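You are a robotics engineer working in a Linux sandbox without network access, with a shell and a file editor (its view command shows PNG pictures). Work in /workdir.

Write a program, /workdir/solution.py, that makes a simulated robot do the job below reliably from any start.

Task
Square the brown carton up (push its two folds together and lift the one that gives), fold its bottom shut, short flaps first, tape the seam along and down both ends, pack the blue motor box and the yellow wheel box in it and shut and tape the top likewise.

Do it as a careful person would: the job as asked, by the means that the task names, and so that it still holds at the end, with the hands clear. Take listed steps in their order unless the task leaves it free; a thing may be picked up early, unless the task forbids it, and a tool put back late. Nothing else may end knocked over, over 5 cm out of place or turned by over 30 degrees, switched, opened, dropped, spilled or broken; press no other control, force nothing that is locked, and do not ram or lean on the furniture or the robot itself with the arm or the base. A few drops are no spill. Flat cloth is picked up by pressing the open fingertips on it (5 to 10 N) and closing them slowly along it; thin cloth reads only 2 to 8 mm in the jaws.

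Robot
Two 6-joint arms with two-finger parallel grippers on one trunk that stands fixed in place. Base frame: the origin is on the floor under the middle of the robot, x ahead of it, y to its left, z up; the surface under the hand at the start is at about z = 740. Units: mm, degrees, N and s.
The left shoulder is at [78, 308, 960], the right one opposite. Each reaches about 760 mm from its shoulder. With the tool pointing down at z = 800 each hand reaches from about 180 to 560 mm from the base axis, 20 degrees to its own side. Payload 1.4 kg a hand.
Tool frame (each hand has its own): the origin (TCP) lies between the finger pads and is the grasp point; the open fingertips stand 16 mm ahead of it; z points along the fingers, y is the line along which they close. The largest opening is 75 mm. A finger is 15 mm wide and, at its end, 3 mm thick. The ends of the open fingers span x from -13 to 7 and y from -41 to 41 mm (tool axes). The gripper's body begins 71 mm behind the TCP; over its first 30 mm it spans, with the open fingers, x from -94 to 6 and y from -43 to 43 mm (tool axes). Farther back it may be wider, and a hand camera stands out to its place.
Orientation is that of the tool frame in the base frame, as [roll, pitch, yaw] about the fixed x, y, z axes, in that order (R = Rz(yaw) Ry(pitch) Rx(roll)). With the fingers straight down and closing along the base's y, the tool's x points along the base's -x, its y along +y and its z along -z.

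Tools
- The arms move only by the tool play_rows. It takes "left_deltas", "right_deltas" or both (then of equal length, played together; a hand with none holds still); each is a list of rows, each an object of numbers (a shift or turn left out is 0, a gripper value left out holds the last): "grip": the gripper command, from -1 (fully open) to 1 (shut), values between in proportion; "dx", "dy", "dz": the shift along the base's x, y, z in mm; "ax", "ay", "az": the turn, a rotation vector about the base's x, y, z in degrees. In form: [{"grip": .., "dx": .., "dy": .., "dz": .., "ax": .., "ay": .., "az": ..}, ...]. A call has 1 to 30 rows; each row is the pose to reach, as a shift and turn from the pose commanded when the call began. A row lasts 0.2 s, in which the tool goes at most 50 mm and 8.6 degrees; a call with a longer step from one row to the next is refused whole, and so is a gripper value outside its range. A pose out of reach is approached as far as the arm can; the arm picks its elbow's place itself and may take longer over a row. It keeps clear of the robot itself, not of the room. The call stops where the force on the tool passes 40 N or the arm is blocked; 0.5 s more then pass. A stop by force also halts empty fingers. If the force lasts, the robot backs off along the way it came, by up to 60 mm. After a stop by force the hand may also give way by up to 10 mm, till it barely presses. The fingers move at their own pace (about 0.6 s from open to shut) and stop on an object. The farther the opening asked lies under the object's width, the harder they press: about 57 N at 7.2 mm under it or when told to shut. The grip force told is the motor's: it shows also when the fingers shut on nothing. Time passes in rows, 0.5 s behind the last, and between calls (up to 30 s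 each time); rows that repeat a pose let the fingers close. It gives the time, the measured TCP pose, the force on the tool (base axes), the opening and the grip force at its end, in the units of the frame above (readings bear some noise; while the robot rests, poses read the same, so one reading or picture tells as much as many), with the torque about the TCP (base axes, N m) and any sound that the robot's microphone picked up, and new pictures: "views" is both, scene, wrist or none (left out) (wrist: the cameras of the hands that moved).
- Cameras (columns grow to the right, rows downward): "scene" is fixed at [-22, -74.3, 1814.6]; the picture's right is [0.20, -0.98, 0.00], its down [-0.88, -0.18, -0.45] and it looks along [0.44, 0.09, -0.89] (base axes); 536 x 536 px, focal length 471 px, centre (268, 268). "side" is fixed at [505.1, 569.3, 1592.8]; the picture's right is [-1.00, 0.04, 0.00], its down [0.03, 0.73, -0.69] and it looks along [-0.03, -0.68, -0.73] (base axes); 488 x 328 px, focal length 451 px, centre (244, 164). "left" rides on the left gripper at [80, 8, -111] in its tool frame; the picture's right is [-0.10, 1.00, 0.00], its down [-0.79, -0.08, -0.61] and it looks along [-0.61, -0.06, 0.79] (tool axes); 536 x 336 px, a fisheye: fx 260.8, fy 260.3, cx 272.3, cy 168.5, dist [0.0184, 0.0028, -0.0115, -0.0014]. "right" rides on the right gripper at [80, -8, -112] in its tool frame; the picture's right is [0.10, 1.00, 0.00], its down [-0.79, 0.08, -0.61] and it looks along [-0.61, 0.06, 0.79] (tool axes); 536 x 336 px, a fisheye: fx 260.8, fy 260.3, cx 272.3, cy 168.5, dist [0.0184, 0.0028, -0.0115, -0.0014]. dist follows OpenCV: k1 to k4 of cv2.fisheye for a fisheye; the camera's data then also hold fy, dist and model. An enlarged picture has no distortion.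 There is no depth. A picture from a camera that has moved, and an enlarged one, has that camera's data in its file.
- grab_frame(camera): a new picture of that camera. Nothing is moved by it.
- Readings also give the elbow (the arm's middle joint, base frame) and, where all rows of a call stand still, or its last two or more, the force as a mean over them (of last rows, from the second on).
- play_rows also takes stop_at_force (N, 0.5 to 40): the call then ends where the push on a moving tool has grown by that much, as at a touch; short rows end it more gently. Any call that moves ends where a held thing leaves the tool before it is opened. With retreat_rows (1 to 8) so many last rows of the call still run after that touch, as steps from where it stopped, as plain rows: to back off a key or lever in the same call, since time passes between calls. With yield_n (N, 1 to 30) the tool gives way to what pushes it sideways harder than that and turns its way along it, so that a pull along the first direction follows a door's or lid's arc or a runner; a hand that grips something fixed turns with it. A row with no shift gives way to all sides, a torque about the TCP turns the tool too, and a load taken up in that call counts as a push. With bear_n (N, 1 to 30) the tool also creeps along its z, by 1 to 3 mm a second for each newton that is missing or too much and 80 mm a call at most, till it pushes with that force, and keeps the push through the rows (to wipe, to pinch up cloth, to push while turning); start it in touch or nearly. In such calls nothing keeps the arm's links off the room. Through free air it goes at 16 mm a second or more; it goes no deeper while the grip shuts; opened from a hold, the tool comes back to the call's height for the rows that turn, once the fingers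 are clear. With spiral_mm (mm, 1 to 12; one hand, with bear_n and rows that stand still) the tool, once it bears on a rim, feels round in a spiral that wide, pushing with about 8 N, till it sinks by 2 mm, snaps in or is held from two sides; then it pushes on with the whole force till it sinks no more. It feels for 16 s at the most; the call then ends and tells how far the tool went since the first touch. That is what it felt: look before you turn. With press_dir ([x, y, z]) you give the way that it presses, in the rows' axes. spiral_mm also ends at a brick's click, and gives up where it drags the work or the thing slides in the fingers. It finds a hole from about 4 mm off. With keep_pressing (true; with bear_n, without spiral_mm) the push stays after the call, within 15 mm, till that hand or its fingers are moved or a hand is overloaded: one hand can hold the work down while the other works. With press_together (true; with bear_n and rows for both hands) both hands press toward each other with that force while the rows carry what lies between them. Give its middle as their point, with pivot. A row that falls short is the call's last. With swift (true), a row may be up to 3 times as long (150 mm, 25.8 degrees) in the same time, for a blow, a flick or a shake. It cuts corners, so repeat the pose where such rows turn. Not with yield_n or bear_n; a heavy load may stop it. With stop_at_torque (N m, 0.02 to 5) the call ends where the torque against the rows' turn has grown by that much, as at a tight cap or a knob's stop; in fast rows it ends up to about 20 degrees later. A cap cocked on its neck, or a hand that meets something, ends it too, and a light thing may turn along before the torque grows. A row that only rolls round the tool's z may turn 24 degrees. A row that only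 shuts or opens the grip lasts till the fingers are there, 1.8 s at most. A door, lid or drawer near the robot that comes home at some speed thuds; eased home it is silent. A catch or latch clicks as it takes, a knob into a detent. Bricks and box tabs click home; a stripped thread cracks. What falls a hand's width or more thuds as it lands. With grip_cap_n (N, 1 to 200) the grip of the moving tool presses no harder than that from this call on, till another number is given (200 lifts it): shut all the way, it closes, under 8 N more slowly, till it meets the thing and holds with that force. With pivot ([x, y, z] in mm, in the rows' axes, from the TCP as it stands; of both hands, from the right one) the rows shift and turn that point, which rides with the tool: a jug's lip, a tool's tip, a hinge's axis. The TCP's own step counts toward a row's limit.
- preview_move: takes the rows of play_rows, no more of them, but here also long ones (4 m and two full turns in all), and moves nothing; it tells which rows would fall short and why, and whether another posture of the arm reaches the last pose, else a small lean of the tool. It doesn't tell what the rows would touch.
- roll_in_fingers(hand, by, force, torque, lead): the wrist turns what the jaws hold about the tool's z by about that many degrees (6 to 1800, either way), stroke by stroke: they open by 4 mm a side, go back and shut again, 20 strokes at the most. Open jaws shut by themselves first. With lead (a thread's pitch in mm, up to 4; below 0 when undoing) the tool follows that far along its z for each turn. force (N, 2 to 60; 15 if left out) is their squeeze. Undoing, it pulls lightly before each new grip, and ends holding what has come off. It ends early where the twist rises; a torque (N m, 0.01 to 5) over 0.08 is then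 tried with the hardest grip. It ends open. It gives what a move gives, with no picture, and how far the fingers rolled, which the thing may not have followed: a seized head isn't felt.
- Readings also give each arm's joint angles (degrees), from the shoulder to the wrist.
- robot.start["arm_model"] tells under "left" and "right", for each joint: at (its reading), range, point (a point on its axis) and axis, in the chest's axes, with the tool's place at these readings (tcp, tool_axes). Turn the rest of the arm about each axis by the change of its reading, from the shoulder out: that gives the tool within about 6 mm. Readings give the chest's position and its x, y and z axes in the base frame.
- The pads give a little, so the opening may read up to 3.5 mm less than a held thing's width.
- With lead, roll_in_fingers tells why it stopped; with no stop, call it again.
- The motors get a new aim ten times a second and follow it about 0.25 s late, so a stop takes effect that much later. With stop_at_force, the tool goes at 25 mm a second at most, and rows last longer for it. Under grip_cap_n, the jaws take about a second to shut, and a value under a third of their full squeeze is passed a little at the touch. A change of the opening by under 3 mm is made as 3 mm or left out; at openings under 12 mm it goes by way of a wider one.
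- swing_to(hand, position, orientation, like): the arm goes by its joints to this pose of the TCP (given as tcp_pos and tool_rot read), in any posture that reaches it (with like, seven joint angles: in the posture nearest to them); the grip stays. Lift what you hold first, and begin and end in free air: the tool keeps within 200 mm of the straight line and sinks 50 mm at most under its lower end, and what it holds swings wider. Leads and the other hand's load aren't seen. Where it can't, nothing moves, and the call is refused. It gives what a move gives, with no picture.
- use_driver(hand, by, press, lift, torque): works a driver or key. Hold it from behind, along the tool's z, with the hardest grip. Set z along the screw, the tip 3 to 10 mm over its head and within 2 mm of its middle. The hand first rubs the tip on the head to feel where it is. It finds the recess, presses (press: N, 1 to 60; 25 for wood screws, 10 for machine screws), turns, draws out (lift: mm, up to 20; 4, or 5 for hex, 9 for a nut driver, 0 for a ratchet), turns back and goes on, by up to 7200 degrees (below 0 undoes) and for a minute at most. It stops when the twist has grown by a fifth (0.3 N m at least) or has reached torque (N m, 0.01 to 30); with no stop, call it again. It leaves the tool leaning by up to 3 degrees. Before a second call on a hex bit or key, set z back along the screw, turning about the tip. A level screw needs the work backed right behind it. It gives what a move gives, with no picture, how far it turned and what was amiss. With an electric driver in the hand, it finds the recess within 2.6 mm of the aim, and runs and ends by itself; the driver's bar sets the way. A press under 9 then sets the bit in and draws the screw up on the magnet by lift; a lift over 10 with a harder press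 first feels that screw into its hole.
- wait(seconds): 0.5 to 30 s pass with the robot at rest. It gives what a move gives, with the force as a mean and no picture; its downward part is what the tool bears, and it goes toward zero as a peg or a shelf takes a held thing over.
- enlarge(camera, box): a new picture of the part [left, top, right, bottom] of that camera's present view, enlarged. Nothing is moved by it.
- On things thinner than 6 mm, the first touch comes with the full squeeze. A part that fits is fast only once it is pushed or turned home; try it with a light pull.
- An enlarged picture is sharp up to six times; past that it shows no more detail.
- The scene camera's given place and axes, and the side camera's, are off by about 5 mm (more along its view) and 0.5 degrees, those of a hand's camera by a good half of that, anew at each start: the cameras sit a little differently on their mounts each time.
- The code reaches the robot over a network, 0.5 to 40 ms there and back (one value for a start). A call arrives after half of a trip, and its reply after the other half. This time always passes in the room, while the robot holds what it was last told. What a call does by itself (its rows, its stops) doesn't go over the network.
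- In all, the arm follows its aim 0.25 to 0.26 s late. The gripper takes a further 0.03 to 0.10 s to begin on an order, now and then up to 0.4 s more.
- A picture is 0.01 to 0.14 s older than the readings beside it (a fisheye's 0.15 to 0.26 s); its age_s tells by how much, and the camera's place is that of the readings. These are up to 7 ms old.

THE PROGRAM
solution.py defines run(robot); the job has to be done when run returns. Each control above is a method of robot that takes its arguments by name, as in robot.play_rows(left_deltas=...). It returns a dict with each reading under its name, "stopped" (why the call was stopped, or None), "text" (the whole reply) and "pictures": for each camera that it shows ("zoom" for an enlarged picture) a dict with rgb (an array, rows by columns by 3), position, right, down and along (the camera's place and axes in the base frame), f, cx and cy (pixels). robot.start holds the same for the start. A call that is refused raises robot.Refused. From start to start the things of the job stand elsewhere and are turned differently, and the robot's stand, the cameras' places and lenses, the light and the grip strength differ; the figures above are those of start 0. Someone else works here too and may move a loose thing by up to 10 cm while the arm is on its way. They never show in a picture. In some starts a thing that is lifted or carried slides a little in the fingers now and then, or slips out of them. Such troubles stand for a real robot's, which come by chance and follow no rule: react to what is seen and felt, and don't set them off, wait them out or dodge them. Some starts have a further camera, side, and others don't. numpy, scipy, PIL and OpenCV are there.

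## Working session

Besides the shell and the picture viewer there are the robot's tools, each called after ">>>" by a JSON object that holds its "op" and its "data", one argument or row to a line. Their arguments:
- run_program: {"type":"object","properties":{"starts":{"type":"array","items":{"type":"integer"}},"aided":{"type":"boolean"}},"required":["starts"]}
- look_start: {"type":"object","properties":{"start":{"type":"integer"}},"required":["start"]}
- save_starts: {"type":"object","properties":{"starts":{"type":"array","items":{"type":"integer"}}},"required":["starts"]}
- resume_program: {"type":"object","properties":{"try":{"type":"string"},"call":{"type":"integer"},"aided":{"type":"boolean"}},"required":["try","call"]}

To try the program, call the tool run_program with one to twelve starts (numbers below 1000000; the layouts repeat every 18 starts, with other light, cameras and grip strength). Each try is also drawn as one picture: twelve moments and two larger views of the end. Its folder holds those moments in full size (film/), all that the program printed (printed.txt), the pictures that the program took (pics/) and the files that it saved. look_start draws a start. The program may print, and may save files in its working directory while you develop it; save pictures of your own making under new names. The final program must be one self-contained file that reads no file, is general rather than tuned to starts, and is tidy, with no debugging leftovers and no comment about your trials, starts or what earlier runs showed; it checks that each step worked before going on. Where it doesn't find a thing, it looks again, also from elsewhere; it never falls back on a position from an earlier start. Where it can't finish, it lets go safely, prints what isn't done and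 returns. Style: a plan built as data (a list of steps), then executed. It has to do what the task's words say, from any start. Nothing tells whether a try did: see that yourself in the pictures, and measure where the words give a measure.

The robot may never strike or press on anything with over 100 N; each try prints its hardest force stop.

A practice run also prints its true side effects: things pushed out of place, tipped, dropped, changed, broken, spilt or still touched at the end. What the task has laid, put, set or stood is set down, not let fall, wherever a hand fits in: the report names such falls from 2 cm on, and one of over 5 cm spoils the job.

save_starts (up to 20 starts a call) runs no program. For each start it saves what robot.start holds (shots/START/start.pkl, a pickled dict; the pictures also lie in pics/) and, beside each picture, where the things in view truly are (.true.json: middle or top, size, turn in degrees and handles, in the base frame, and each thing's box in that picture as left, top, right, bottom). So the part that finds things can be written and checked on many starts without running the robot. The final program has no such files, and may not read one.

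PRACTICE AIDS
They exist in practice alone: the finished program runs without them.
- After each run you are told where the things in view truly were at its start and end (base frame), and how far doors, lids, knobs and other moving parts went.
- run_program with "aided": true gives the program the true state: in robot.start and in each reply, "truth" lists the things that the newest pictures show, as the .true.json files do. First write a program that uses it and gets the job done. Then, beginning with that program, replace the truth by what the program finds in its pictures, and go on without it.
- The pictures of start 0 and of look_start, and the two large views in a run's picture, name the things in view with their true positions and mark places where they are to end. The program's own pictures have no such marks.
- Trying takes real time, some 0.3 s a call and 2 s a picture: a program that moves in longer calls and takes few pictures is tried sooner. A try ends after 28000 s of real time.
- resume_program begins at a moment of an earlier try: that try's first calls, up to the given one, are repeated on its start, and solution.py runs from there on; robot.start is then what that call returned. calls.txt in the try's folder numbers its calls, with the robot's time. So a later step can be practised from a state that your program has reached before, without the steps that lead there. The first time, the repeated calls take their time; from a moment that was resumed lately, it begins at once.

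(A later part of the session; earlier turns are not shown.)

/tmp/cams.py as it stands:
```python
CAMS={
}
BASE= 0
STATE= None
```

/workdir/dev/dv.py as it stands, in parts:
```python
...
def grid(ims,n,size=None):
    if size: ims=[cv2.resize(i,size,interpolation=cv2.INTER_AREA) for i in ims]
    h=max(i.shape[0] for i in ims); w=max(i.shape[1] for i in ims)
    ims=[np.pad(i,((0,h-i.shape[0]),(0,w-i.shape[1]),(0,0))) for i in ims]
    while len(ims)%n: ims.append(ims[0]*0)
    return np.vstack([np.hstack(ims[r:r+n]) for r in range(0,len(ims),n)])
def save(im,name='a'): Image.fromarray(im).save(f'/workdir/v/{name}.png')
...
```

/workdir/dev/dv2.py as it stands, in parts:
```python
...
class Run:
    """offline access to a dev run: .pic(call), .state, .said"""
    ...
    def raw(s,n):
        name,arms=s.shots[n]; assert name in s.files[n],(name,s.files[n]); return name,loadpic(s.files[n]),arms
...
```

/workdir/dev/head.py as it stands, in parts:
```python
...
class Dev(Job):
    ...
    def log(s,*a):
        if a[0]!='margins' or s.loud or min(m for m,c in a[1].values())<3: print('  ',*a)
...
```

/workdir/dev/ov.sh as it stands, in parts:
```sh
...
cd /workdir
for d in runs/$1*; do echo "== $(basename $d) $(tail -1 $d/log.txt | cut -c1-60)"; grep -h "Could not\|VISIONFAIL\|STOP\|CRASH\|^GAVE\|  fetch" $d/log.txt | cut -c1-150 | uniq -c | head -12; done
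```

```bash
cd /workdir && cat src/60_strokes*
```

```text
# ------------------------------------------------------------------------------------------ strokes
# Each function plans one manipulation for the things as they stand, and moves nothing.

def leaning(hand, at, z):
    """A tool orientation with the camera turned towards the arm's mount, or down."""
    return axes(z, unit((MOUNT[hand] - at) * FLAT) - 0.8 * UP)


def outward(hand, at):
    return unit((at - MOUNT[hand]) * FLAT)


def square_yaw(at):
    """The yaw at which the two ends of the carton are equally well within reach."""
    return bearing(outward('left', at) + outward('right', at)) + 88


def squarely(at, end):
    return Carton(at, square_yaw(at), end)


def total(strokes):
    return sum(stroke.cost for stroke in strokes.values())


def tightest(strokes):
    return min(stroke.margin for stroke in strokes.values())


def between(start, goal, least=2):
    """The poses of a thing on its way over the table."""
    count = max(least, 2 + int(max(abs(goal.yaw - start.yaw) / 15, size(goal.centre - start.centre) / 60)))
    return [start._replace(centre=start.centre * (1 - u) + goal.centre * u, yaw=start.yaw * (1 - u) + goal.yaw * u)
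            for u in np.linspace(0, 1, count)]


def skirting(room, bench, flat, goal):
    """The poses of the flat carton on a way that bends round what stands on the table."""
    poses = between(flat, goal, 3 if same_place(flat, goal, 50, 12) else 5)

    def bent(shift):
        return [pose._replace(centre=pose.centre + shift * sin(phase))
                for pose, phase in zip(poses, np.linspace(0, 180, len(poses)))]

    def cost(shift):
        return 0.02 * dot(shift, shift) + sum(shortfall(distance(outline(pose.bulk()), room).min(), 28)
                                              + 0.3 * over(70, bench.margin(pose.at(-HALF_WIDE))) for pose in bent(shift))

    return bent(min(lattice(0 * UP, 90, 15), key=cost))


def grasp_stroke(room, box, grip):
    """The open jaws come down over a box, and rise with it. Played backwards it sets the box down."""
    tcp, R = grip.pose(box)
    return aim(grip.hand, [Station(tcp - R[:, 2] * back + UP * rise, R, width=WIDEST, solids=box.bulk())
                           for back, rise in ((45, 40), (30, 8), (0, 0), (0, 15), (0, 75))], room, 0 * UP)


def tug_stroke(room, box, grip):
    """The jaws take a far box by its near end, however crooked, turn its length towards the arm and draw it
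    nearer. Gives the stroke and the box as it then lies."""
    out = outward(grip.hand, box.centre)
    goal = box._replace(centre=box.centre - 45 * out, yaw=box.yaw - np.clip(wrap(box.yaw - bearing(out), 180), -30, 30))
    stations = []
    for pose, back, rise, width in ((box, 45, 40, WIDEST), (box, 30, 8, WIDEST), (box, 0, 0, WIDEST), (box, 0, 3, 0),
                                    (goal, 0, 3, 0), (goal, 30, 8, WIDEST), (goal, 45, 50, WIDEST)):
        tcp, R = grip.pose(pose)
        stations.append(Station(tcp - R[:, 2] * back + UP * rise, R, width=width, solids=pose.bulk() if width else ()))
    return aim(grip.hand, stations, room, 0 * UP), goal


def nudge_stroke(room, box, hand):
    """Shut finger tips push a far box at one end of its near side, which turns its length towards the arm.
    Gives the stroke and the box as it then lies."""
    skew = wrap(box.yaw - bearing(box.centre - MOUNT[hand]), 180)
    box = box._replace(yaw=bearing(box.centre - MOUNT[hand]) + skew)
    way, pivot = np.sign(skew), box.centre - 40 * box.along
    poses = [box._replace(centre=pivot + 40 * heading(yaw), yaw=yaw) for yaw in box.yaw - way * np.linspace(0, 24, 4)]
    stations = []
    for pose, gap, rise in ((box, 40, 50), (box, 15, 0), *((pose, 0, 0) for pose in poses), (poses[-1], 25, 40)):
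        at = pose.at(box.lengths[0] / 2 - 9, -way * (box.lengths[1] / 2 + 4 + gap), 24 + rise)
        R = leaning(hand, at, mix(-UP, outward(hand, at), 45))
        stations.append(Station(at, R, way * pose.across * (gap == 0), 0, pose.bulk()))
    return aim(hand, stations, room, lean=(30, 30, 110)), poses[-1]


def fetch_strokes(room, box):
    """For a box that cannot be lifted where it lies: a tug, or else a nudge. Also gives the box as it then lies."""
    grips = [Grip(hand, flip, pitch, -24 * np.sign(pitch), twist, roll) for hand in SIDE for flip in (0, 180)
             for pitch in (-63, -54, -45, -30, 30, 45, 54, 63) for twist in (-28, -14, 0, 14, 28) for roll in (-20, 0, 20)]
    tugs = [(grip.cost, grip.hand, *tug_stroke(room, box, grip)) for grip in grips]
    options = [tug for tug in tugs if tug[2].margin > 4] or [(0, hand, *nudge_stroke(room, box, hand)) for hand in SIDE]
    _, hand, stroke, goal = min(options, key=lambda option: option[0] + option[2].cost)
    return {hand: stroke}, goal


def pack_stroke(room, carton, box, grip, first):
    """Sets a box down beside the carton's middle line; the first one is then pushed to the wall."""
    opening = box.lengths[1] + 10
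    moves = [(12 if first else -14, rise, opening) for rise in (205, 150, 100, 50, 10, -2)]
    if first:
        moves += [(12, 36, opening), (-26, 36, 0), (-26, 10, 0), (28, 10, 0), (15, 40, 0)]
    moves += [(0 if first else -14, rise, moves[-1][2]) for rise in (100, 185)]
    strokes = []
    for flip in (0, 180):
        tcp, R = grip.pose(box._replace(centre=carton.centre + 14 * carton.along, yaw=carton.yaw + flip))
        strokes.append(aim(grip.hand, [
            Station(tcp + carton.across * side + UP * (2 * CARD + rise), R, width=width, solids=carton.shaft(),
                    loose=np.interp(rise, (50, 205), (0, 1))) for side, rise, width in moves],
            room, 0 * UP, lean=(28, 28, 0), drift=0, rounds=4))
    return min(strokes, key=lambda stroke: stroke.cost)


def press_stroke(room, hand, poses, spot, rounds):
    """Shut finger tips press on a spot of the flat carton and take it along through its poses."""
    points = [pose.at(*spot, pose.thickness(spot[0])) for pose in poses]
    moves = [(points[0] + 50 * UP, 0 * UP), (points[0] + 12 * UP, 0 * UP), (points[0], -6 * UP)] \
        + [(point, 3 * unit(point - last) - 6 * UP) for last, point in zip(points, points[1:])] \
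        + [(points[-1] + 50 * UP, 0 * UP)]
    return aim(hand, [Station(at, leaning(hand, at, -UP), push) for at, push in moves], room, vec(2, 0, 16),
               lean=(14, 14, 110), rounds=rounds)


def slide_strokes(room, bench, flat, goal):
    """Two hands, well apart, shift the flat carton and turn it as far as they can; where only one reaches it,
    that one shifts it."""
    spots = [(along, across) for along in (-115, -50, 20, 85) for across in (-100, -35, 35, 100)]

    def options(poses):
        return {hand: [(press_stroke(room, hand, poses, spot, 3), vec(*spot)) for spot in spots
                       if all(radius(hand, pose.at(*spot)) < 600 and bench.margin(pose.at(*spot)) > 15 for pose in poses)]
                for hand in SIDE}

    for share in (1, 0.65, 0.4, 0.25) if size(goal.centre - flat.centre) < 50 else (1,):
        poses = skirting(room, bench, flat, goal._replace(yaw=flat.yaw + share * (goal.yaw - flat.yaw)))
        found = options(poses)
        pairs = sorted(((left.cost + right.cost + 0.01 * over(220, size(a - b)), k, j)
                        for k, (left, a) in enumerate(found['left']) for j, (right, b) in enumerate(found['right'])
                        if size(a - b) > 140))
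        for _, k, j in pairs[:6]:
            strokes = {hand: press_stroke(room, hand, poses, found[hand][i][1], 8) for hand, i in zip(SIDE, (k, j))}
            if tightest(strokes) > 2 and apart(strokes) > 15:
                return strokes
    poses = skirting(room, bench, flat, flat._replace(centre=goal.centre))
    singles = [(stroke.cost + 0.002 * dot(spot, spot), hand, spot) for hand, found in options(poses).items()
               for stroke, spot in found]
    if not singles:
        raise Trouble('the flat carton is out of reach')
    _, hand, spot = min(singles, key=lambda single: single[0])
    return {hand: press_stroke(room, hand, poses, spot, 8)}


def anvil_stroke(room, flat, force=22):
    """The shut left fingers stand on the table and stop the left fold."""
    R = axes(mix(-UP, -flat.along, 35), -flat.across)
    moves = [(25, 60, 0, 0), (16, 22, 0, 0), (14, 4, 0, 0), (14, 3, 0, 10), (14, 3, 0.4 * force, 12),
             *3 * [(14, 3, 0.75 * force, 13)], (14, 3, 2, 8), (35, 12, 0, 0), (100, 70, 0, 0)]
    return aim('left', [Station(flat.at(HALF_LONG + gap, 0, rise), R, -push * flat.along - down * UP)
                        for gap, rise, push, down in moves], room, vec(2, 0, 14), lean=(0, 45, 20), drift=0, rounds=6)


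PAD_EDGE = vec(2, -WIDEST / 2, 16)
# Angle of the short walls, how far the finger is inside the arc of the fold, force along the arc.
RAISING = [(32, 0, 4), (48, 0, 3), (64, 3, 2.5), (78, 8, 2), (90, 15, 2), (102, 22, 2), (113, 28, 1.5), (124, 30, 1.5),
           (134, 30, 2)]


def raise_stroke(room, sleeve, force=22):
    """The edge of the right hand's outer pad pushes the right fold, lifts it and carries it over. If the fold
    is off the table already, the stroke takes it up where it is."""
    R = axes(mix(-UP, sleeve.along, 22), -sleeve.across)
    fold = sleeve.corner(-1, 1)
    moves = [(35, 60, 0, 0), (30, 20, 0, 0), (27, 5, 0, 0), (25, -8, 0, 0)]
    if sleeve.angle < 5:
        fold = fold * FLAT + TABLE * UP
        moves = [(25, 60, 0, 0), (14, 20, 0, 0), (14, 3, 0, 0), (14, 0, 0, 5), (14, 11, 0, 0), (0, 16, force / 2, 0),
                 (0, 23, force, 0), (-1, 42, force, force / 14), (-8, 76, force, force / 6)]
    stations = [Station(fold - gap * sleeve.along + rise * UP, R, push * sleeve.along - down * UP, WIDEST)
                for gap, rise, push, down in moves]
    stations += [Station(sleeve._replace(angle=angle).corner(-1, 1) - inside * UP, R, push * sleeve.along, WIDEST)
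                 for angle, inside, push in RAISING if angle >= sleeve.angle]
    stations += [Station(sleeve._replace(angle=angle).corner(-1, 1) + rise * UP - gap * sleeve.along, R, width=WIDEST)
                 for angle, gap, rise in ((110, 5, -20), (92, 15, 0), (90, 30, 40))]
    return aim('right', stations, room, PAD_EDGE, lean=(0, 30, 12), drift=1, rounds=6)


def push_stroke(room, hand, poses, wall, offset):
    """Shut finger tips push the standing carton through its poses. The wall is given by the angle from the
    carton's long axis to the way of the push, and the offset counts to the right of the wall's middle."""
    def station(pose, gap=0, rise=0):
        inward, half = heading(pose.yaw + wall), HALF_WIDE if wall % 180 else HALF_LONG
        at = pose.centre + offset * np.cross(inward, UP) - (half + CARD + 3 + gap) * inward \
            + UP * (TABLE + pose.push_height + rise)
        return Station(at, leaning(hand, at, inward + 0.7 * outward(hand, at) - UP), 0.5 * inward, 0, pose.solids())

    moves = [(poses[0], 45, 30), (poses[0], 20), *((pose,) for pose in poses), (poses[-1], 20), (poses[-1], 45, 30)]
    return aim(hand, [station(*move) for move in moves], room, lean=(50, 50, 110))


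def couple_strokes(room, carton, goal):
    """Two hands push on opposite walls, off their middles, and so turn the carton."""
    way, poses = np.sign(goal.yaw - carton.yaw), between(carton, goal)
    return min(({hand: push_stroke(room, hand, poses, wall + 90 * side, way * offset) for hand, side in SIDE.items()}
                for wall, offset in ((90, 60), (90 - 90 * way, 92)) if (wall + 90) % 360 in carton.faces), key=total)


def shoved(carton, goal):
    """The wall on which a push brings the carton nearest to a goal, and the carton after that push."""
    gain, wall = max((dot(goal.centre - carton.centre, heading(carton.yaw + wall)), wall) for wall in carton.faces)
    return wall, carton._replace(centre=carton.centre + gain * heading(carton.yaw + wall))


def shove_strokes(room, carton, goal):
    """One hand pushes on the middle of a wall, which shifts the carton towards its goal."""
    wall, goal = shoved(carton, goal)
    return min(({hand: push_stroke(room, hand, between(carton, goal), wall, 0)} for hand in SIDE), key=total)


def pinch_stroke(room, hand, way, force, askew, share, lean):
    first, last, side = way[0], way[-1], SIDE[hand]
    moves = [(first, 40, 45, 0), (first, 0, 18, 0), (first, 0, 0, 0), *((pinch, 0, 0, force) for pinch in way),
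             (last, 0, 0, 0), (last, 0, 20, 0), (last, 30, 50, 0)]

    def station(pinch, rise, gap, push):
        out = side * heading(pinch.yaw)
        return Station(pinch.at + (rise - side * askew) * UP + (HALF_LONG + CARD + 2 + gap) * out,
                       axes(-out, heading(pinch.yaw + 90)), -push * out, spin=-side * share * pinch.spin)

    return aim(hand, [station(*move) for move in moves], room, lean=(lean, lean, 120),
               drift=vec(1, 1, not last.spin), rounds=14)


def pinch_strokes(room, way, force, askew=0):
    """Shut finger tips press on the carton's end walls like an axle, take it along a way and let go. They grip
    only while they stand nearly square to the walls. Each spins as much of the way's spin as its wrist allows.
    With the left one lower and the right one higher by askew, they also press a lying carton towards square."""
    def best(hand):
        strokes = []
        for lean, share in itertools.product((12, 16), (1, 0.75, 0.45, 0) if way[-1].spin else (1,)):
            stroke = pinch_stroke(room, hand, way, force, askew, share, lean)
            strokes.append(stroke._replace(cost=stroke.cost + 100 * (1 - share) + 12 * (lean - 12)))
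            if stroke.margin > 4:
                break
        return min(strokes, key=lambda stroke: stroke.cost)

    return {hand: best(hand) for hand in SIDE}


def carry_strokes(room, carton, goal):
    """Held between two finger tips, the carton slides to its goal."""
    return pinch_strokes(room, [carton.pinch, goal.pinch], 5)


def swing_strokes(room, start, end, height, spins, force, askew=0):
    """Lifted off its middle, the carton tips over its far edge and swings round. The wrists keep pace with it,
    since the finger tips would else brake it and creep along its walls."""
    way = [pinch._replace(at=pinch.at + lift * (height - pinch.at[2]) * UP, spin=spin) for pinch, lift, spin
           in zip((start, start, start, end, end), (0, 1 / 3, 1, 1, 0), (0, *spins, spins[-1]))]
    return pinch_strokes(room, way, force, askew)


def stand_strokes(room, sleeve, goal):
    """The lying carton swings round so that its bottom end is up."""
    start = sleeve.pinch._replace(at=sleeve.pinch.at - 39 * sleeve.across)
    return swing_strokes(room, start, Pinch(goal.at(0, -8, 175), goal.yaw), 962, (22, 80, 95), 4, 2)


def flip_strokes(room, carton, goal):
    """The carton swings round so that its open top is up: from standing on that, or from lying on a side."""
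    if isinstance(carton, Tumbled):
        start, end = Pinch(carton.at(0, 4, 79), carton.yaw), Pinch(goal.at(0, -10, 90), goal.yaw)
        return swing_strokes(room, start, end, 925, (18, 75, 92), 4.5)
    start, end = Pinch(carton.at(0, -15, 97), carton.yaw), Pinch(goal.at(0, 12, 93), goal.yaw)
    return swing_strokes(room, start, end, 930, (15, 100, 175), 4.5)


def probe_stroke(room, carton, hand):
    """Shut finger tips come down over the middle of the carton, to feel whether it is open."""
    spots = [carton.at(40 * SIDE[hand], 0, height) for height in (245, 200, 165)]
    return aim(hand, [Station(at, leaning(hand, at, -UP)) for at in spots], room, lean=(30, 30, 110), drift=0, rounds=5)


def flap_strokes(room, carton, goal):
    """Each hand grips an upright short flap. Together they square the carton and carry it to its goal."""
    way = [pose._replace(skew=-0.15 * carton.skew) for pose in between(carton, goal)]
    moves = [(carton, 85, 50), (carton, 30, 50), (carton, 0, 50), (carton, 5, 0), *((pose, 5, 0) for pose in way[1:]),
             (way[-1], 0, 0), (way[-1], 30, 50), (way[-1], 85, 50)]

    def station(side, pose, rise, width):
        hinge, inward = pose.hinge('short', side)
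        return Station(hinge - CARD / 2 * inward + (FLAP - 12 + rise) * UP - 15 * pose.sideways,
                       axes(mix(-UP, pose.sideways, 35), -pose.sideways), width=width,
                       solids=[pose.flap('long', end, pose.long) for end in (1, -1)])

    return {hand: aim(hand, [station(side, *move) for move in moves], room, 0 * UP, lean=(0, 35, 0), drift=0, rounds=4)
            for hand, side in SIDE.items()}


def wing_strokes(room, carton, goal):
    """One hand grips an upright long flap, and so turns and shifts the carton however it is loaded."""
    moves = [(carton, 85, 50), (carton, 30, 50), (carton, 0, 50), *((pose, 1.5, 0) for pose in between(carton, goal)),
             (goal, 0, 0), (goal, 30, 50), (goal, 85, 50)]

    def station(side, shift, flip, pose, rise, width):
        hinge, inward = pose.hinge('long', side)
        return Station(hinge - CARD / 2 * inward + (FLAP - 14 + rise) * UP + shift * pose.along,
                       axes(-UP, flip * pose.along), width=width, solids=[pose.flap('short', end, pose.short) for end in (1, -1)])

    return min(({hand: aim(hand, [station(*hold, *move) for move in moves], room, 0 * UP, lean=(0, 35, 0), drift=0, rounds=4)}
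                for hand in SIDE for hold in itertools.product((1, -1), (0, -45, 45), (1, -1))), key=total)


# Angle of the flap, distance from the hinge, gap, force, tilt of the tool.
SHORT_FOLD = [(0, 125, 25, 0, 25), (0, 68, 14, 0, 25), (0, 68, 0, 0, 25), (15, 68, 0, 2.5, 25), (30, 68, 0, 2.5, 25),
              (45, 66, 0, 2.5, 25), (60, 62, 0, 2.5, 25), (75, 58, 0, 3, 25), (90, 52, 0, 3, 25),
              (107, 48, 0, 4, 20), (125, 48, 0, 5, 10), (140, 48, 0, 6, 5), (152, 48, 0, 6, 0)]
SHORT_LEAVE = [(107, 48, 0, 0, 20), (70, 55, 0, 0, 25), (25, 115, 0, 0, 25)]


def short_strokes(room, carton):
    """The edge of one pad folds each short flap in, and on past level so that it stays there.
    At the top the boxes lie under the left one, which therefore stops sooner."""
    strokes = {}
    for hand, side in SIDE.items():
        hinge, inward = carton.hinge('short', side)
        stations = []
        for k, (angle, reach, gap, force, tilt) in enumerate(SHORT_FOLD + SHORT_LEAVE):
            if carton.end == 'top' and hand == 'left' and angle > 115:
                angle, force, tilt = 115, 5, 15
            normal = mix(UP, inward, angle + 90)
            at = hinge + reach * mix(UP, inward, angle) - (CARD + gap) * normal - 18 * carton.sideways
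            pitch = np.interp(at[2] - carton.rim, (0, 70), (0, 15))
            R = axes(mix(mix(-UP, inward, tilt), carton.sideways, pitch), -carton.sideways)
            shape = carton._replace(short=angle if k < len(SHORT_FOLD) else max(angle, 85))
            stations.append(Station(at, R, force * normal, 40, shape.solids()))
        strokes[hand] = aim(hand, stations, room, vec(0, 20 * side, 16), lean=(14, 25, 25))
    return strokes


LONG_FOLD = [(0, 70, 55, 0), (0, 64, 20, 0), (0, 64, 0, 0), (8, 65, 0, 4), (20, 67, 0, 4.5), (33, 68, 0, 4.5),
             (46, 66, 0, 4.5), (60, 63, 0, 4.5), (75, 60, 0, 4.5), (91, 55, 0, 6), (91, 55, 0, 15)]
LONG_LEAVE = [(60, 60, 0, 0), (35, 80, 0, 0), (10, 100, 30, 0)]


def long_stroke(room, carton, hand, shift=0):
    """Shut finger tips fold a long flap in, and keep to their own side of the seam."""
    between = block(carton.centre + UP * (carton.rim + 330), carton.yaw, 500, 10, 500)
    hinge, inward = carton.hinge('long', SIDE[hand])
    stations = []
    for k, (angle, reach, gap, force) in enumerate(LONG_FOLD + LONG_LEAVE):
        normal = mix(UP, inward, angle + 90)
        at = hinge + reach * mix(UP, inward, angle) - (CARD + 3 + gap) * normal + shift * carton.along
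        shape = carton._replace(short=90, long=angle if k < len(LONG_FOLD) else max(angle, 53))
        stations.append(Station(at, leaning(hand, at, inward + 0.5 * outward(hand, at) - UP), force * normal, 0,
                                shape.solids() + [between]))
    return aim(hand, stations, room, lean=(35, 35, 110))


def hold_stroke(room, carton):
    """One left finger keeps its short flap down near the hinge, while the other one braces the carton
    against the push of the right hand."""
    hinge, inward = carton.hinge('short', 1)
    at = hinge + 26 * inward + (HALF_WIDE + CARD) * carton.across + UP * CARD
    moves = [(110, 70, 18, 0, 0), (35, 20, 18, 0, 0), (18, 0, 15, 0, 0), (-2, 0, 15, 8, 0)] \
        + [(-2, 0, min(gap, 15), 8, force * cos(angle)) for angle, _, gap, force in LONG_FOLD[1:]]
    return aim('left', [Station(at + UP * rise - inward * back + carton.across * gap, axes(mix(-UP, inward, 45), -UP),
                                -down * UP - brace * carton.across, 50) for rise, back, gap, down, brace in moves],
               room, vec(7, 25, 16), lean=(0, 15, 0), drift=0, rounds=4)


def steady_strokes(room, carton, hold, tape):
    """The left hand holds the long flaps down for taping: first with a finger on each flap, then,
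    once the tape holds the far half, with shut fingers beside the seam and clear of the right arm's stroke."""
    def stations(moves, across, swing, pitch, width):
        R = axes(mix(-UP, -mix(carton.along, carton.across, swing), pitch), -UP)
        return [Station(carton.lid + s * carton.along + across * carton.across + rise * UP, R, -force * UP, width)
                for s, rise, force in moves]

    point = vec(7, 0, 16)
    passing = [solid for q in tape.q[[-10, -7, -5, -2]] for solid in arm_solids('right', q, GUN_WIDTH, hold.load)]
    return (aim('left', stations([(30, 90, 0), (30, 40, 2), (30, 0, 5), (30, 0, 18), (30, 0, 3), (35, 25, 0)],
                                 0, 0, 55, WIDEST), room, point, lean=(0, 8, 0), drift=0, rounds=4),
            aim('left', stations([(30, 25, 0), (10, 0, 2), (10, 0, 18), (10, 0, 0), (20, 60, 0)],
                                 68, 45, 65, 0), room + passing, point, lean=(22, 14, 25), drift=0, rounds=5))


# The roller's way: place along the seam, height over the lid, direction of the surface (0 far wall,
# 90 lid, 180 near wall), force, attitude of the gun, pull, distance of the roller's axle.
TAPE_FAR = [(-160, -25, 0, 0, 358, 0, 12), (-144, -48, 0, 0, 360, 0, 12), (-124, -48, 0, 0, 360, 0, 12),
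            (-124, -48, 0, 6.5, 361, 0, 12), (-124, -8, 0, 6.5, 359, 1, 12)] \
    + [(-116, -8, k, 6.5, 358 - k / 11, 1, 20) for k in range(15, 91, 15)] \
    + [(-70, 0, 90, 7, 346, 1, 12), (-25, 0, 90, 7, 343, 1, 12)]
TAPE_NEAR = [(40, 0, 90, 7, 328, 1, 12), (105, 0, 90, 7, 312, 1, 12), (116, 0, 90, 4, 309, 1, 12),
             (138, 0, 90, 4, 306, 1, 12), (124, -16, 180, 0, 305, 1, 12), (124, -16, 180, 5, 304, 1, 12),
             (124, -50, 180, 5, 303, 1, 12)]
TAPE_CUT = [(124, -50, 180, 5, 322, 0, 12), (124, -50, 180, 5, 336, 0, 12), (124, -50, 180, 0, 330, 0, 12),
            (135, -50, 180, 0, 320, 0, 12), (158, -45, 180, 0, 322, 0, 12), (165, 20, 180, 0, 324, 0, 12)]


def tape_stroke(room, carton, hold):
    """The gun rolls the tape up the far wall, along the seam and down the near wall, and tilts to cut."""
    along, axle = carton.along, -carton.across
    stations = []
    for s, z, surface, force, attitude, pull, radius in TAPE_FAR + TAPE_NEAR + TAPE_CUT:
        normal, head = mix(-along, UP, surface), mix(-UP, along, attitude)
        R = np.column_stack([head, np.cross(axle, head), axle]) @ hold.tool
        stations.append(Station(carton.lid + s * along + z * UP + radius * normal, R,
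                                pull * mix(UP, along, surface) - force * normal, GUN_WIDTH))
    return aim('right', stations, room, hold.in_hand(ROLLER), load=hold.load, weight=hold.weight)


def gun_stroke(room, gun, hold, held=False):
    """The right hand comes down on the gun's handle, or rises from it with the gun."""
    R = turn(UP * gun.yaw) @ hold.tool
    return aim('right', [Station(gun.place(hold.grip) + UP * rise, R, width=45) for rise in (70, 12, 0)], room, 0 * UP,
               weight=hold.weight if held else None)


def drag_stroke(room, gun, goal):
    """The right hand takes the lying gun by the low boss of its roll, with both finger tips at one height,
    and drags it to another place."""
    path = between(gun, goal)
    moves = [(gun, 70, 50), (gun, 18, 50), (gun, -1.5, 50)] + [(pose, 1, BOSS_WIDTH) for pose in path] + [(goal, 70, 50)]
    midway = path[len(path) // 2]
    facing = bearing(MOUNT['right'] - midway.place(HUB)) - midway.yaw

    def stroke(swing, pitch):
        return aim('right', [Station(pose.place(HUB) * FLAT + UP * (BOSS + rise),
                                     axes(-UP, heading(facing + swing + pose.yaw)) @ turn(vec(0, pitch, 0)), width=width)
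                             for pose, rise, width in moves], room, vec(1.5 - 0.35 * pitch, 0, 16))

    options = [(stroke(swing, pitch), 0.0003 * swing ** 2 + 0.03 * pitch ** 2)
               for swing in range(-108, 109, 27) for pitch in (0, -8, 8, -15, 15)]
    return min(options, key=lambda option: option[0].cost + option[1])[0]
```

```bash
cd /workdir && cat dev/dv2.py | head -80; cat /tmp/t3.py; ls runs/079_start83 | head -30; ls runs/079_start83/pics | awk -F_ '$1>=488 && $1<=503' | grep png
```

```text
import sys,pickle,json,glob,os,time
for _f in sorted(glob.glob('/workdir/src/*.py')): exec(compile(open(_f).read(),_f,'exec'))
from PIL import Image
_s=open('/workdir/dev/dv.py').read(); exec(_s[_s.index('from PIL'):])
exec(open('/workdir/dev/cam.py').read().replace('project(','proj('))
TRUTHS=json.load(open('/workdir/dev/truths.json'))
def truth(i): return TRUTHS[str(i%18)]
def layout(i):
    T=truth(i); ins=T['brown carton inside']; yaw=ins['yaw']%180
    for n,off in (('brown carton',0),('brown carton left wall',-35),('brown carton back wall',170),('brown carton right wall',205)):
        if n in T: c=vec(*T[n]['centre'][:2],0)+heading(yaw)*off; break
    B={7:(740,-3,-87.5),9:(729,0,-90),17:(705,20,-90)}.get(i%18) or (*T['leaflet']['centre'][:2],T['leaflet']['yaw'])
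    inward=heading(B[2]+90); board=Board(vec(B[0],B[1],0)-96*inward,B[2]+180); bench=Bench(board.at(0,-100)*FLAT,board.yaw,board)
    g=T['red tape gun']; gun=Gun(vec(*g['centre'][:2],0),g['yaw'])
    boxes={k:BOXES[k]._replace(centre=vec(*T[k]['centre'][:2],0),yaw=T[k]['yaw']) for k in BOXES}
    return bench,Sleeve(c,yaw,2),gun,boxes

np.set_printoptions(precision=1,suppress=True,linewidth=170)
def screens_of(r):
    S=[corners(TRUNK[0]._replace(half=TRUNK[0].half+12))]+[corners(s) for s in TRUNK[2:]]
    for h in SIDE:
        R=Rotation.from_euler('xyz',r[h+'_tool_rot'],degrees=True).as_matrix()
        S+=arm_parts(h,joints(h,np.array(r[h+'_tcp_pos']),R)[0],r[h+'_width'])
    return S
def shot(i,cam='scene'):
    s=start(i); return Picture(s['pictures'][cam],screens_of(s))
def outl(im,cam,parts,col=(0,255,0)):
    for p in parts: cv2.polylines(im,[cv2.convexHull((np.clip(project(cam,p),-5000,5000)*16).astype(np.int32))],True,col,1,cv2.LINE_AA,4)
    return im
def runpics(d):
    """[(call, path, camera, truth dict, readings)] for pictures of a dev run"""
    L=[json.loads(l) for l in open(d+'/truth.jsonl')]; L=[l for l in L if l[0]>L[0][0] or len(l[1])==1]
    F=[f for f in sorted(glob.glob(d+'/pics/*.png')) if not os.path.basename(f).startswith('000')]
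    out=[]
    for l,f in zip(L,F):
        assert l[1][0] in f,(l[:2],f)
        out.append((l[0],f,l[1][0],{t['name']:t for t in l[2]},{h+k:v for h in SIDE for k,v in zip(('_tcp_pos','_tool_rot','_width'),l[3][h])}))
    return out
def wristpic(f,i,width=75):
    cam=loadpic(f); h='left' if 'left' in f else 'right'; s=start(i); c0=s['pictures'][h]
    M=lambda c:np.column_stack([c['right'],c['down'],c['along']])
    R0=Rotation.from_euler('xyz',s[h+'_tool_rot'],degrees=True).as_matrix()
    R=M(cam)@M(c0).T@R0; tcp=cam['position']-R@(R0.T@(c0['position']-np.array(s[h+'_tcp_pos'])))
    return Picture(cam,arm_parts(h,joints(h,tcp,R)[0],width)),tcp,R
from scipy.optimize import least_squares
def camM(c): return np.column_stack([c['right'],c['down'],c['along']])
def movecam(c,x):
    M=turn(x[3:6])@camM(c); return {**c,'position':c['position']+x[:3],'right':M[:,0],'down':M[:,1],'along':M[:,2]}
def truecam(c,things):
    obs=[]
    for t in things:
        if 'box' not in t or 'size' not in t or 'centre' not in t or t.get('tilt') or 'carton' in t['name']: continue
        P=corners(block(vec(*t['centre']),t['yaw'],*t['size']))
        d=unit(P-c['position'])@c['along']
        if d.min()>0.25: obs.append((P,vec(*t['box']),t['name']))
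    def res(x):
        cc=movecam(c,x); r=[]
        for P,b,n in obs:
            px=project(cc,P)+0.5; r+=list(np.r_[px.min(0),px.max(0)]-b)
        return np.r_[r,x[:3]/20,x[3:]/5]
    if len(obs)<2: return None
    s=least_squares(res,np.zeros(6),loss='soft_l1'); cov=np.linalg.inv(s.jac.T@s.jac)*0.25
    return s.x,np.sqrt(np.diag(cov)),s.fun[:-6],[o[2] for o in obs]
OFFSETS.update({h:np.zeros(6) for h in SIDE})
def _dec(x):
    if isinstance(x,list): return [_dec(v) for v in x]
    if not isinstance(x,dict): return x
    if 'NT' in x: return globals()[x['NT']](*_dec(x['v']))
    if 'A' in x: return np.array(x['A'])
    if 'D' in x: return {k:_dec(v) for k,v in x['D']}
    return tuple(_dec(x['T']))
class Run:
    """offline access to a dev run: .pic(call), .state, .said"""
    def __init__(s,d,cal=True):
        s.d=d=glob.glob(f'/workdir/runs/{d}*')[0] if not d.startswith('/') else d
        s.shots={n:(name,_dec(a)) for n,name,a in map(json.loads,open(d+'/shots.jsonl'))}
        s.states=[(n,_dec(e)) for n,e in json.load(open(d+'/state.json'))] if os.path.exists(d+'/state.json') else []
        s.said=[(n,t,_dec(m),_dec(tr)) for n,t,m,tr in map(json.loads,open(d+'/said.jsonl'))] if os.path.exists(d+'/said.jsonl') else []
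        s.eyes=Eyes(None); s.cal=s.states[-1][1] if cal and s.states else None; s.use()
        F=[f for f in sorted(glob.glob(d+'/pics/*.png'),key=lambda f:int(os.path.basename(f).split('_')[0])) if not os.path.basename(f).startswith('000') and 'zoom' not in f]
exec(open('/workdir/dev/dv2.py').read())
ims=[]
for run,n in eval(sys.argv[1]):
    R=Run(run); k=[k for k in R.shots if k>=n and R.shots[k][0]=='right'][0]
    im=R.raw(k)[1]['rgb'][:,100:436].copy(); cv2.putText(im,f'{run[-2:]} {k}',(10,15),0,0.5,(255,255,0),1); ims.append(im)
save(grid(ims,5))
calls.txt
film
film.png
log.txt
pics
printed.txt
said.jsonl
shots.jsonl
solution.py
state.json
truth.jsonl
x01.png
x02.png
x03.png
x04.png
x05.png
x06.png
x07.png
x08.png
x09.png
x10.png
488_right.png
492_right.png
494_scene.png
495_left.png
496_right.png
499_right.png
```

```bash
cd /workdir && cat > /tmp/t6.py <<'E'
exec(open('/workdir/dev/dv2.py').read())
ims=[]
for run in sys.argv[1:]:
    d=glob.glob(f'/workdir/runs/{run}*')[0]
    R=Run(run)
    ns=[int(l.split(']')[0].strip(' [')) for l in open(d+'/log.txt') if 'far wall' in l]
    for n in ns:
        k=[k for k in R.shots if k>=n and R.shots[k][0]=='right'][0]
        im=R.raw(k)[1]['rgb'][:,100:436].copy(); cv2.putText(im,f'{run[-2:]} {k}',(10,15),0,0.5,(255,255,0),1); ims.append(im)
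save(grid(ims,4))
E
python /tmp/t6.py 079_start83 079_start86 079_start82 079_start84 079_start81; grep -n "ROLLER\|class Hold\|class Gun" src/*.py | head -20
```

```text
src/50_things.py:195:HUB, ROLLER, GUN_MASS = vec(36, 8.5, 0), vec(141.5, -50.5, 0), vec(25, 0, 0)
src/50_things.py:203:class Hold(namedtuple('Hold', 'place tilt cost')):
src/50_things.py:229:class Gun(namedtuple('Gun', 'centre yaw')):
src/60_strokes.py:409:    return aim('right', stations, room, hold.in_hand(ROLLER), load=hold.load, weight=hold.weight)
```

View /workdir/v/a.png

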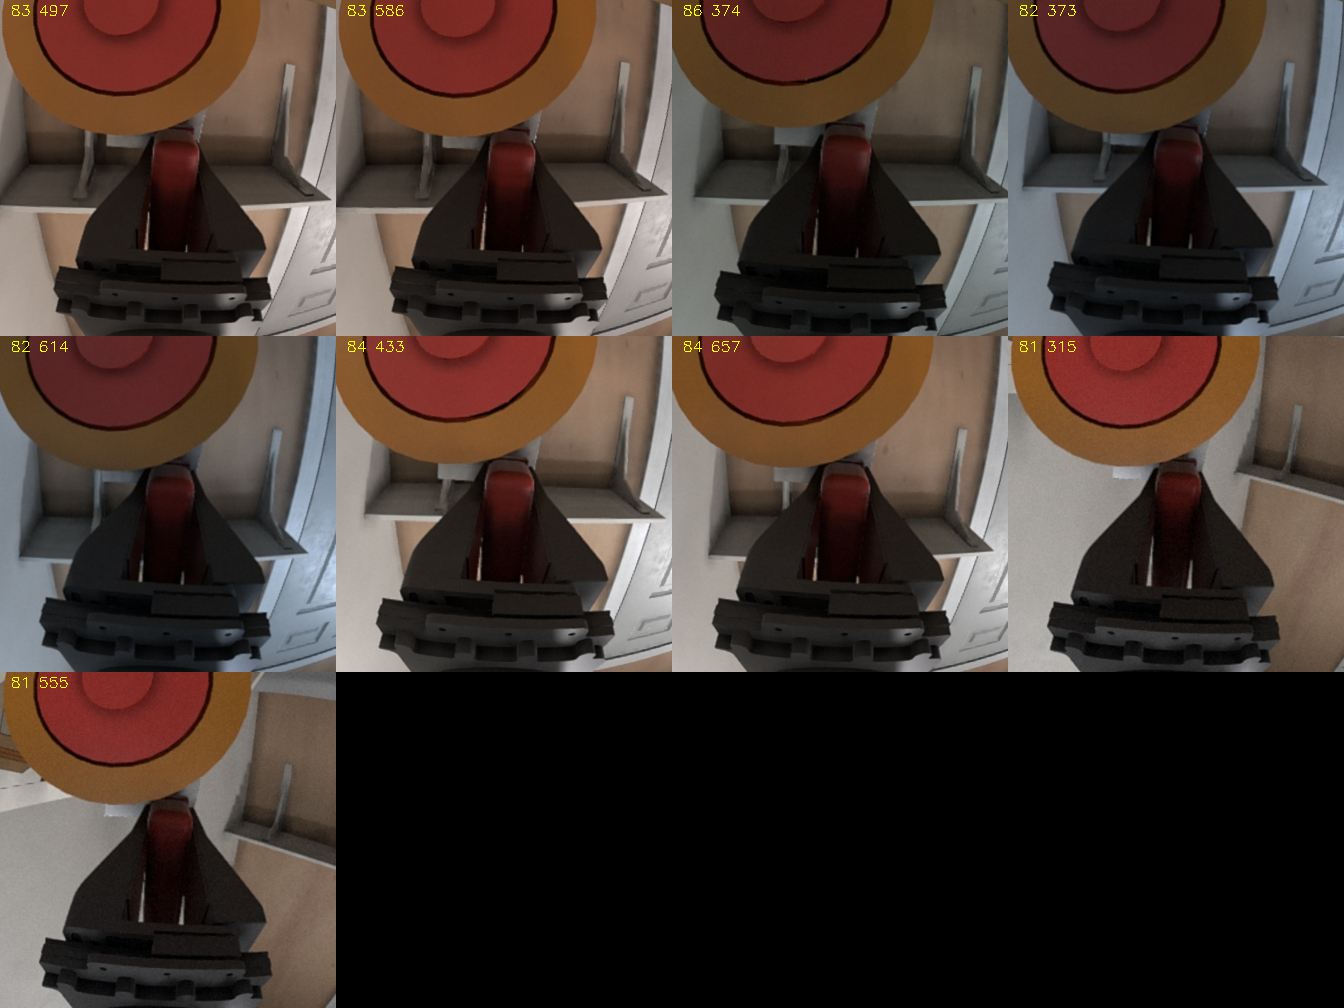

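```bash
cd /workdir && sed -n 185,262p src/50_things.py
```

```text
        return box.at(self.offset * cos(self.flip), 0, box.lengths[2] - depth), R @ turn(vec(0, self.pitch, 0))

    def load(self, box):
        tcp, R = self.pose(box)
        return np.array([(*((box.at(s, 0, box.lengths[2] / 2) - tcp) @ R), 32) for s in (-20, 20)])


# The tape gun in its own frame: x from the handle to the head, z along the roll's axle.
GUN_HEIGHT = TABLE + 29
BOSS = TABLE + 53                                              # height of the finger tips on the roll's boss
HUB, ROLLER, GUN_MASS = vec(36, 8.5, 0), vec(141.5, -50.5, 0), vec(25, 0, 0)
GUN_WEIGHT, GUN_WIDTH, BOSS_WIDTH = 4.0, 22.0, 27.0
GUN_PARTS = [corners(block(vec(-88, -17, -5), 0, 130, 19, 38)),
             HUB + 38 * heading(np.arange(0, 360, 20)) + 24 * UP]
GUN_BALLS = vec((-138, -17, -3, 19), (-105, -17, -3, 19), (-72, -17, -3, 19), (36, 8.5, 0, 56), (90, -25, 0, 34),
                (141.5, -50.5, -18, 12), (141.5, -50.5, 18, 12))


class Hold(namedtuple('Hold', 'place tilt cost')):
    """A hold on the gun's handle. Farther back and more tilted it is less firm, but keeps the hand higher."""

    @property
    def grip(self):
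        return vec(self.place, -17, -3)

    @property
    def tool(self):
        return axes(mix(-UP, vec(1, 0, 0), self.tilt), vec(1, 0, 0))

    def in_hand(self, points):
        return (points - self.grip) @ self.tool

    @property
    def load(self):
        return np.column_stack([self.in_hand(GUN_BALLS[:, :3]), GUN_BALLS[:, 3]])

    @property
    def weight(self):
        return self.in_hand(GUN_MASS), GUN_WEIGHT


HOLDS = Hold(-38, 15, 0), Hold(-60, 22, 20), Hold(-80, 29, 40)


class Gun(namedtuple('Gun', 'centre yaw')):
    """The tape gun, lying on its side. It is known by its red parts, the handle and the roll's hub."""
    paint = 'red'

    def place(self, point):
        return self.centre + UP * GUN_HEIGHT + point @ turn(-UP * self.yaw)

    def parts(self):
        return [self.place(part) for part in GUN_PARTS]

    def bulk(self):
        return [block(self.place(vec(*middle)), self.yaw, *lengths) for middle, lengths in (
            ((36, 8.5, -2), (104, 104, 54)), ((-88, -17, -5), (130, 24, 44)), ((115, -35, 0), (80, 56, 56)))]


class Board(namedtuple('Board', 'centre yaw'), Placed):
    """The leaflet on its stand, given by the middle of its foot."""
    LEAN = 30

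    @property
    def normal(self):
        return mix(UP, self.across, self.LEAN - 90)

    def spot(self, right, up):
        return self.at(0, 0, 4) - right[..., None] * self.along + up[..., None] * mix(UP, self.across, self.LEAN)

    def meets(self, eye, rays):
        hits = eye - self.at() + rays * dot(self.at() - eye, self.normal) / np.minimum(dot(rays, self.normal), -0.01)[..., None]
        return (np.abs(dot(hits, self.along)) < 210) & (np.abs(hits[..., 2] - 135) < 135)

    def bulk(self):
        R = axes(mix(UP, self.across, self.LEAN), self.across)
        return [Solid(self.at() + R @ vec(30, 0, 152), R, vec(32, 214, 158)),
                block(self.at(0, 140, 80), self.yaw, 428, 110, 160)]
```

```bash
cd /workdir && cat dev/mk2.sh; ls dev; cat dev/main2.py 2>/dev/null | cut -c1-260; cat src/40_hands*
```

```text
#!/bin/bash
# mk2.sh EXP [RUN CALL]: solution.py = src/*.py + dev/head.py + dev/EXP.py
cd /workdir
python3 - <<Q > /tmp/cams.py
import pickle,json,glob,os
state=None; call=int('0$3'); cams={}
if '$2':
    d=glob.glob('runs/$2*')[0]; i=int(d.split('start')[1])
    state=[e for e in json.load(open(d+'/state.json')) if e[0]==call][-1][1]
    for c in ('scene','side'):
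        for f in sorted(glob.glob(d+f'/pics/*{c}.json'))[:1]+glob.glob(f'shots/{i}/pics/*{c}.json')[:1]:
            cams.setdefault(c,json.load(open(f)))
print('CAMS={')
for c,p in cams.items():
    print(repr(c),':dict(',','.join(f"{k}=np.array({p[k]})" for k in ('position','right','down','along')),f",f={p['f']},cx={p['cx']},cy={p['cy']},hw={(int(2*p['cy']),int(2*p['cx']))}),")
print('}')
print('BASE=',call); print('STATE=',state)
Q
cat src/*.py /tmp/cams.py dev/head.py > solution.py
if [ -f dev/$1.py ]; then cat dev/$1.py >> solution.py; else echo "def run(robot): Dev(robot).steps($1)" >> solution.py; fi
allm.py
c1.py
cal1.py
cal2.py
cal3.py
calobs.pkl
cam.py
dry.py
dry2.py
dryall.sh
dv.py
dv2.py
e1.py
e10.py
e11.py
e12.py
e13.py
e14.py
e15.py
e16.py
e17.py
e18.py
e19.py
e2.py
e20.py
e21.py
e22.py
e3.py
e4.py
e5.py
e6.py
e7.py
e8.py
e9.py
ed.py
f1.py
f2.py
f3.py
f4.py
final.sh
g1.py
g2.py
g5.py
gun.py
h1.py
h2.py
head.py
kin.py
lay.py
lay2.py
layouts.json
lg.sh
maps.py
maps2.py
mk.sh
mk2.sh
ov.sh
places.py
sheet.py
show.py
sight.pkl
t2.py
t_kin.py
truths.json
xb.py
# -------------------------------------------------------------------------------------------- hands

class Trouble(Exception):
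    """A step did not go as it should."""


class Hands:
    """Plays joint paths as rows, and keeps the readings and the commanded poses. These two are the motors'
    own; the methods take and give true angles and places."""

    def __init__(self, robot):
        self.robot = robot
        self.read = dict(robot.start)
        self.told = {hand: self.reading(hand) for hand in SIDE}
        self.adrift = False                                # whether a pose out of reach has blurred what is told
        self.heard = ''
        OFFSETS.update({hand: np.zeros(6) for hand in SIDE})

    def reading(self, hand):
        return (np.array(self.read[hand + '_tcp_pos'], float),
                Rotation.from_euler('xyz', self.read[hand + '_tool_rot'], degrees=True).as_matrix())

    def angles(self, hand):
        """Where the joints are."""
        return joints(hand, *self.reading(hand))[0] + OFFSETS[hand]

    def q(self, hand):
        """Where the joints are told to be."""
        return joints(hand, *self.told[hand])[0] + OFFSETS[hand]

    def place(self, hand, point):
        links = chain(hand, self.angles(hand))
        return links.tcp + links.R @ point

    def lag(self, hand):
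        return self.reading(hand)[0] - self.told[hand][0]

    def width(self, hand):
        return self.read[hand + '_width']

    def note(self, reply):
        self.read.update(reply)
        self.heard += ''.join(line for line in reply['text'].split('\n') if line.startswith('heard'))

    def wait(self, seconds):
        self.note(self.robot.wait(seconds=seconds))

    def send(self, rows, grip=None, **options):
        """Plays lists of tool poses, one pose a row."""
        for first in range(0, len(next(iter(rows.values()))), 30):
            call = {}
            for hand, poses in rows.items():
                tcp, R = self.told[hand]
                call[hand + '_deltas'] = [
                    dict(zip(('dx', 'dy', 'dz', 'ax', 'ay', 'az'), map(float, [*(p - tcp), *turn_between(R, Q)])),
                         **({} if grip is None else {'grip': float(grip)})) for p, Q in poses[first:first + 30]]
            reply = self.robot.play_rows(**call, **options)
            self.note(reply)
            if reply['stopped'] or 'out of reach' in reply['text']:
                print('   STOP', reply['stopped'], [l[:200] for l in reply['text'].split('\n') if 'reach' in l or 'measured' in l])  #dev
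                self.adrift = 'measured one' not in reply['text']
                self.told.update({hand: self.reading(hand) for hand in (rows if self.adrift else SIDE)})
                raise Trouble(reply['stopped'] or 'a pose was out of reach')
            for hand, poses in rows.items():
                self.told[hand] = poses[first:first + 30][-1]

    def follow(self, paths, pace=10, rest=0):
        """Moves the hands in step through lists of joint angles, by at most pace mm a row."""
        goals = {hand: chain(hand, np.clip(np.reshape(path, (-1, 6)) - OFFSETS[hand], LOWEST + 0.5, HIGHEST - 0.5))
                 for hand, path in paths.items()}
        rows = {hand: [self.told[hand]] for hand in paths}
        for k in range(len(next(iter(goals.values())).tcp)):
            legs = {hand: (*rows[hand][-1], goal.tcp[k] - rows[hand][-1][0],
                           turn_between(rows[hand][-1][1], goal.R[k])) for hand, goal in goals.items()}
            count = math.ceil(max(max(size(shift) / pace, size(twist) / min(7, 2 + pace / 4), 1e-3)
                                  for _, _, shift, twist in legs.values()))
            for hand, (p, R, shift, twist) in legs.items():
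                rows[hand] += [(p + shift * i / count, turn(twist * i / count) @ R) for i in range(1, count + 1)]
        self.send({hand: poses[1:] + poses[-1:] * rest for hand, poses in rows.items()})

    def settle(self):
        """In free air the hands are where they are told to be."""
        if self.adrift:
            self.wait(1)
            self.told, self.adrift = {hand: self.reading(hand) for hand in SIDE}, False

    def relax(self, hands):
        """Takes the push off hands, where they are."""
        self.follow({hand: self.angles(hand) for hand in hands}, 20, rest=1)

    def jaws(self, hands, width, **options):
        self.send({hand: [self.told[hand]] * 4 for hand in hands}, 1 - 2 * width / WIDEST, **options)
```

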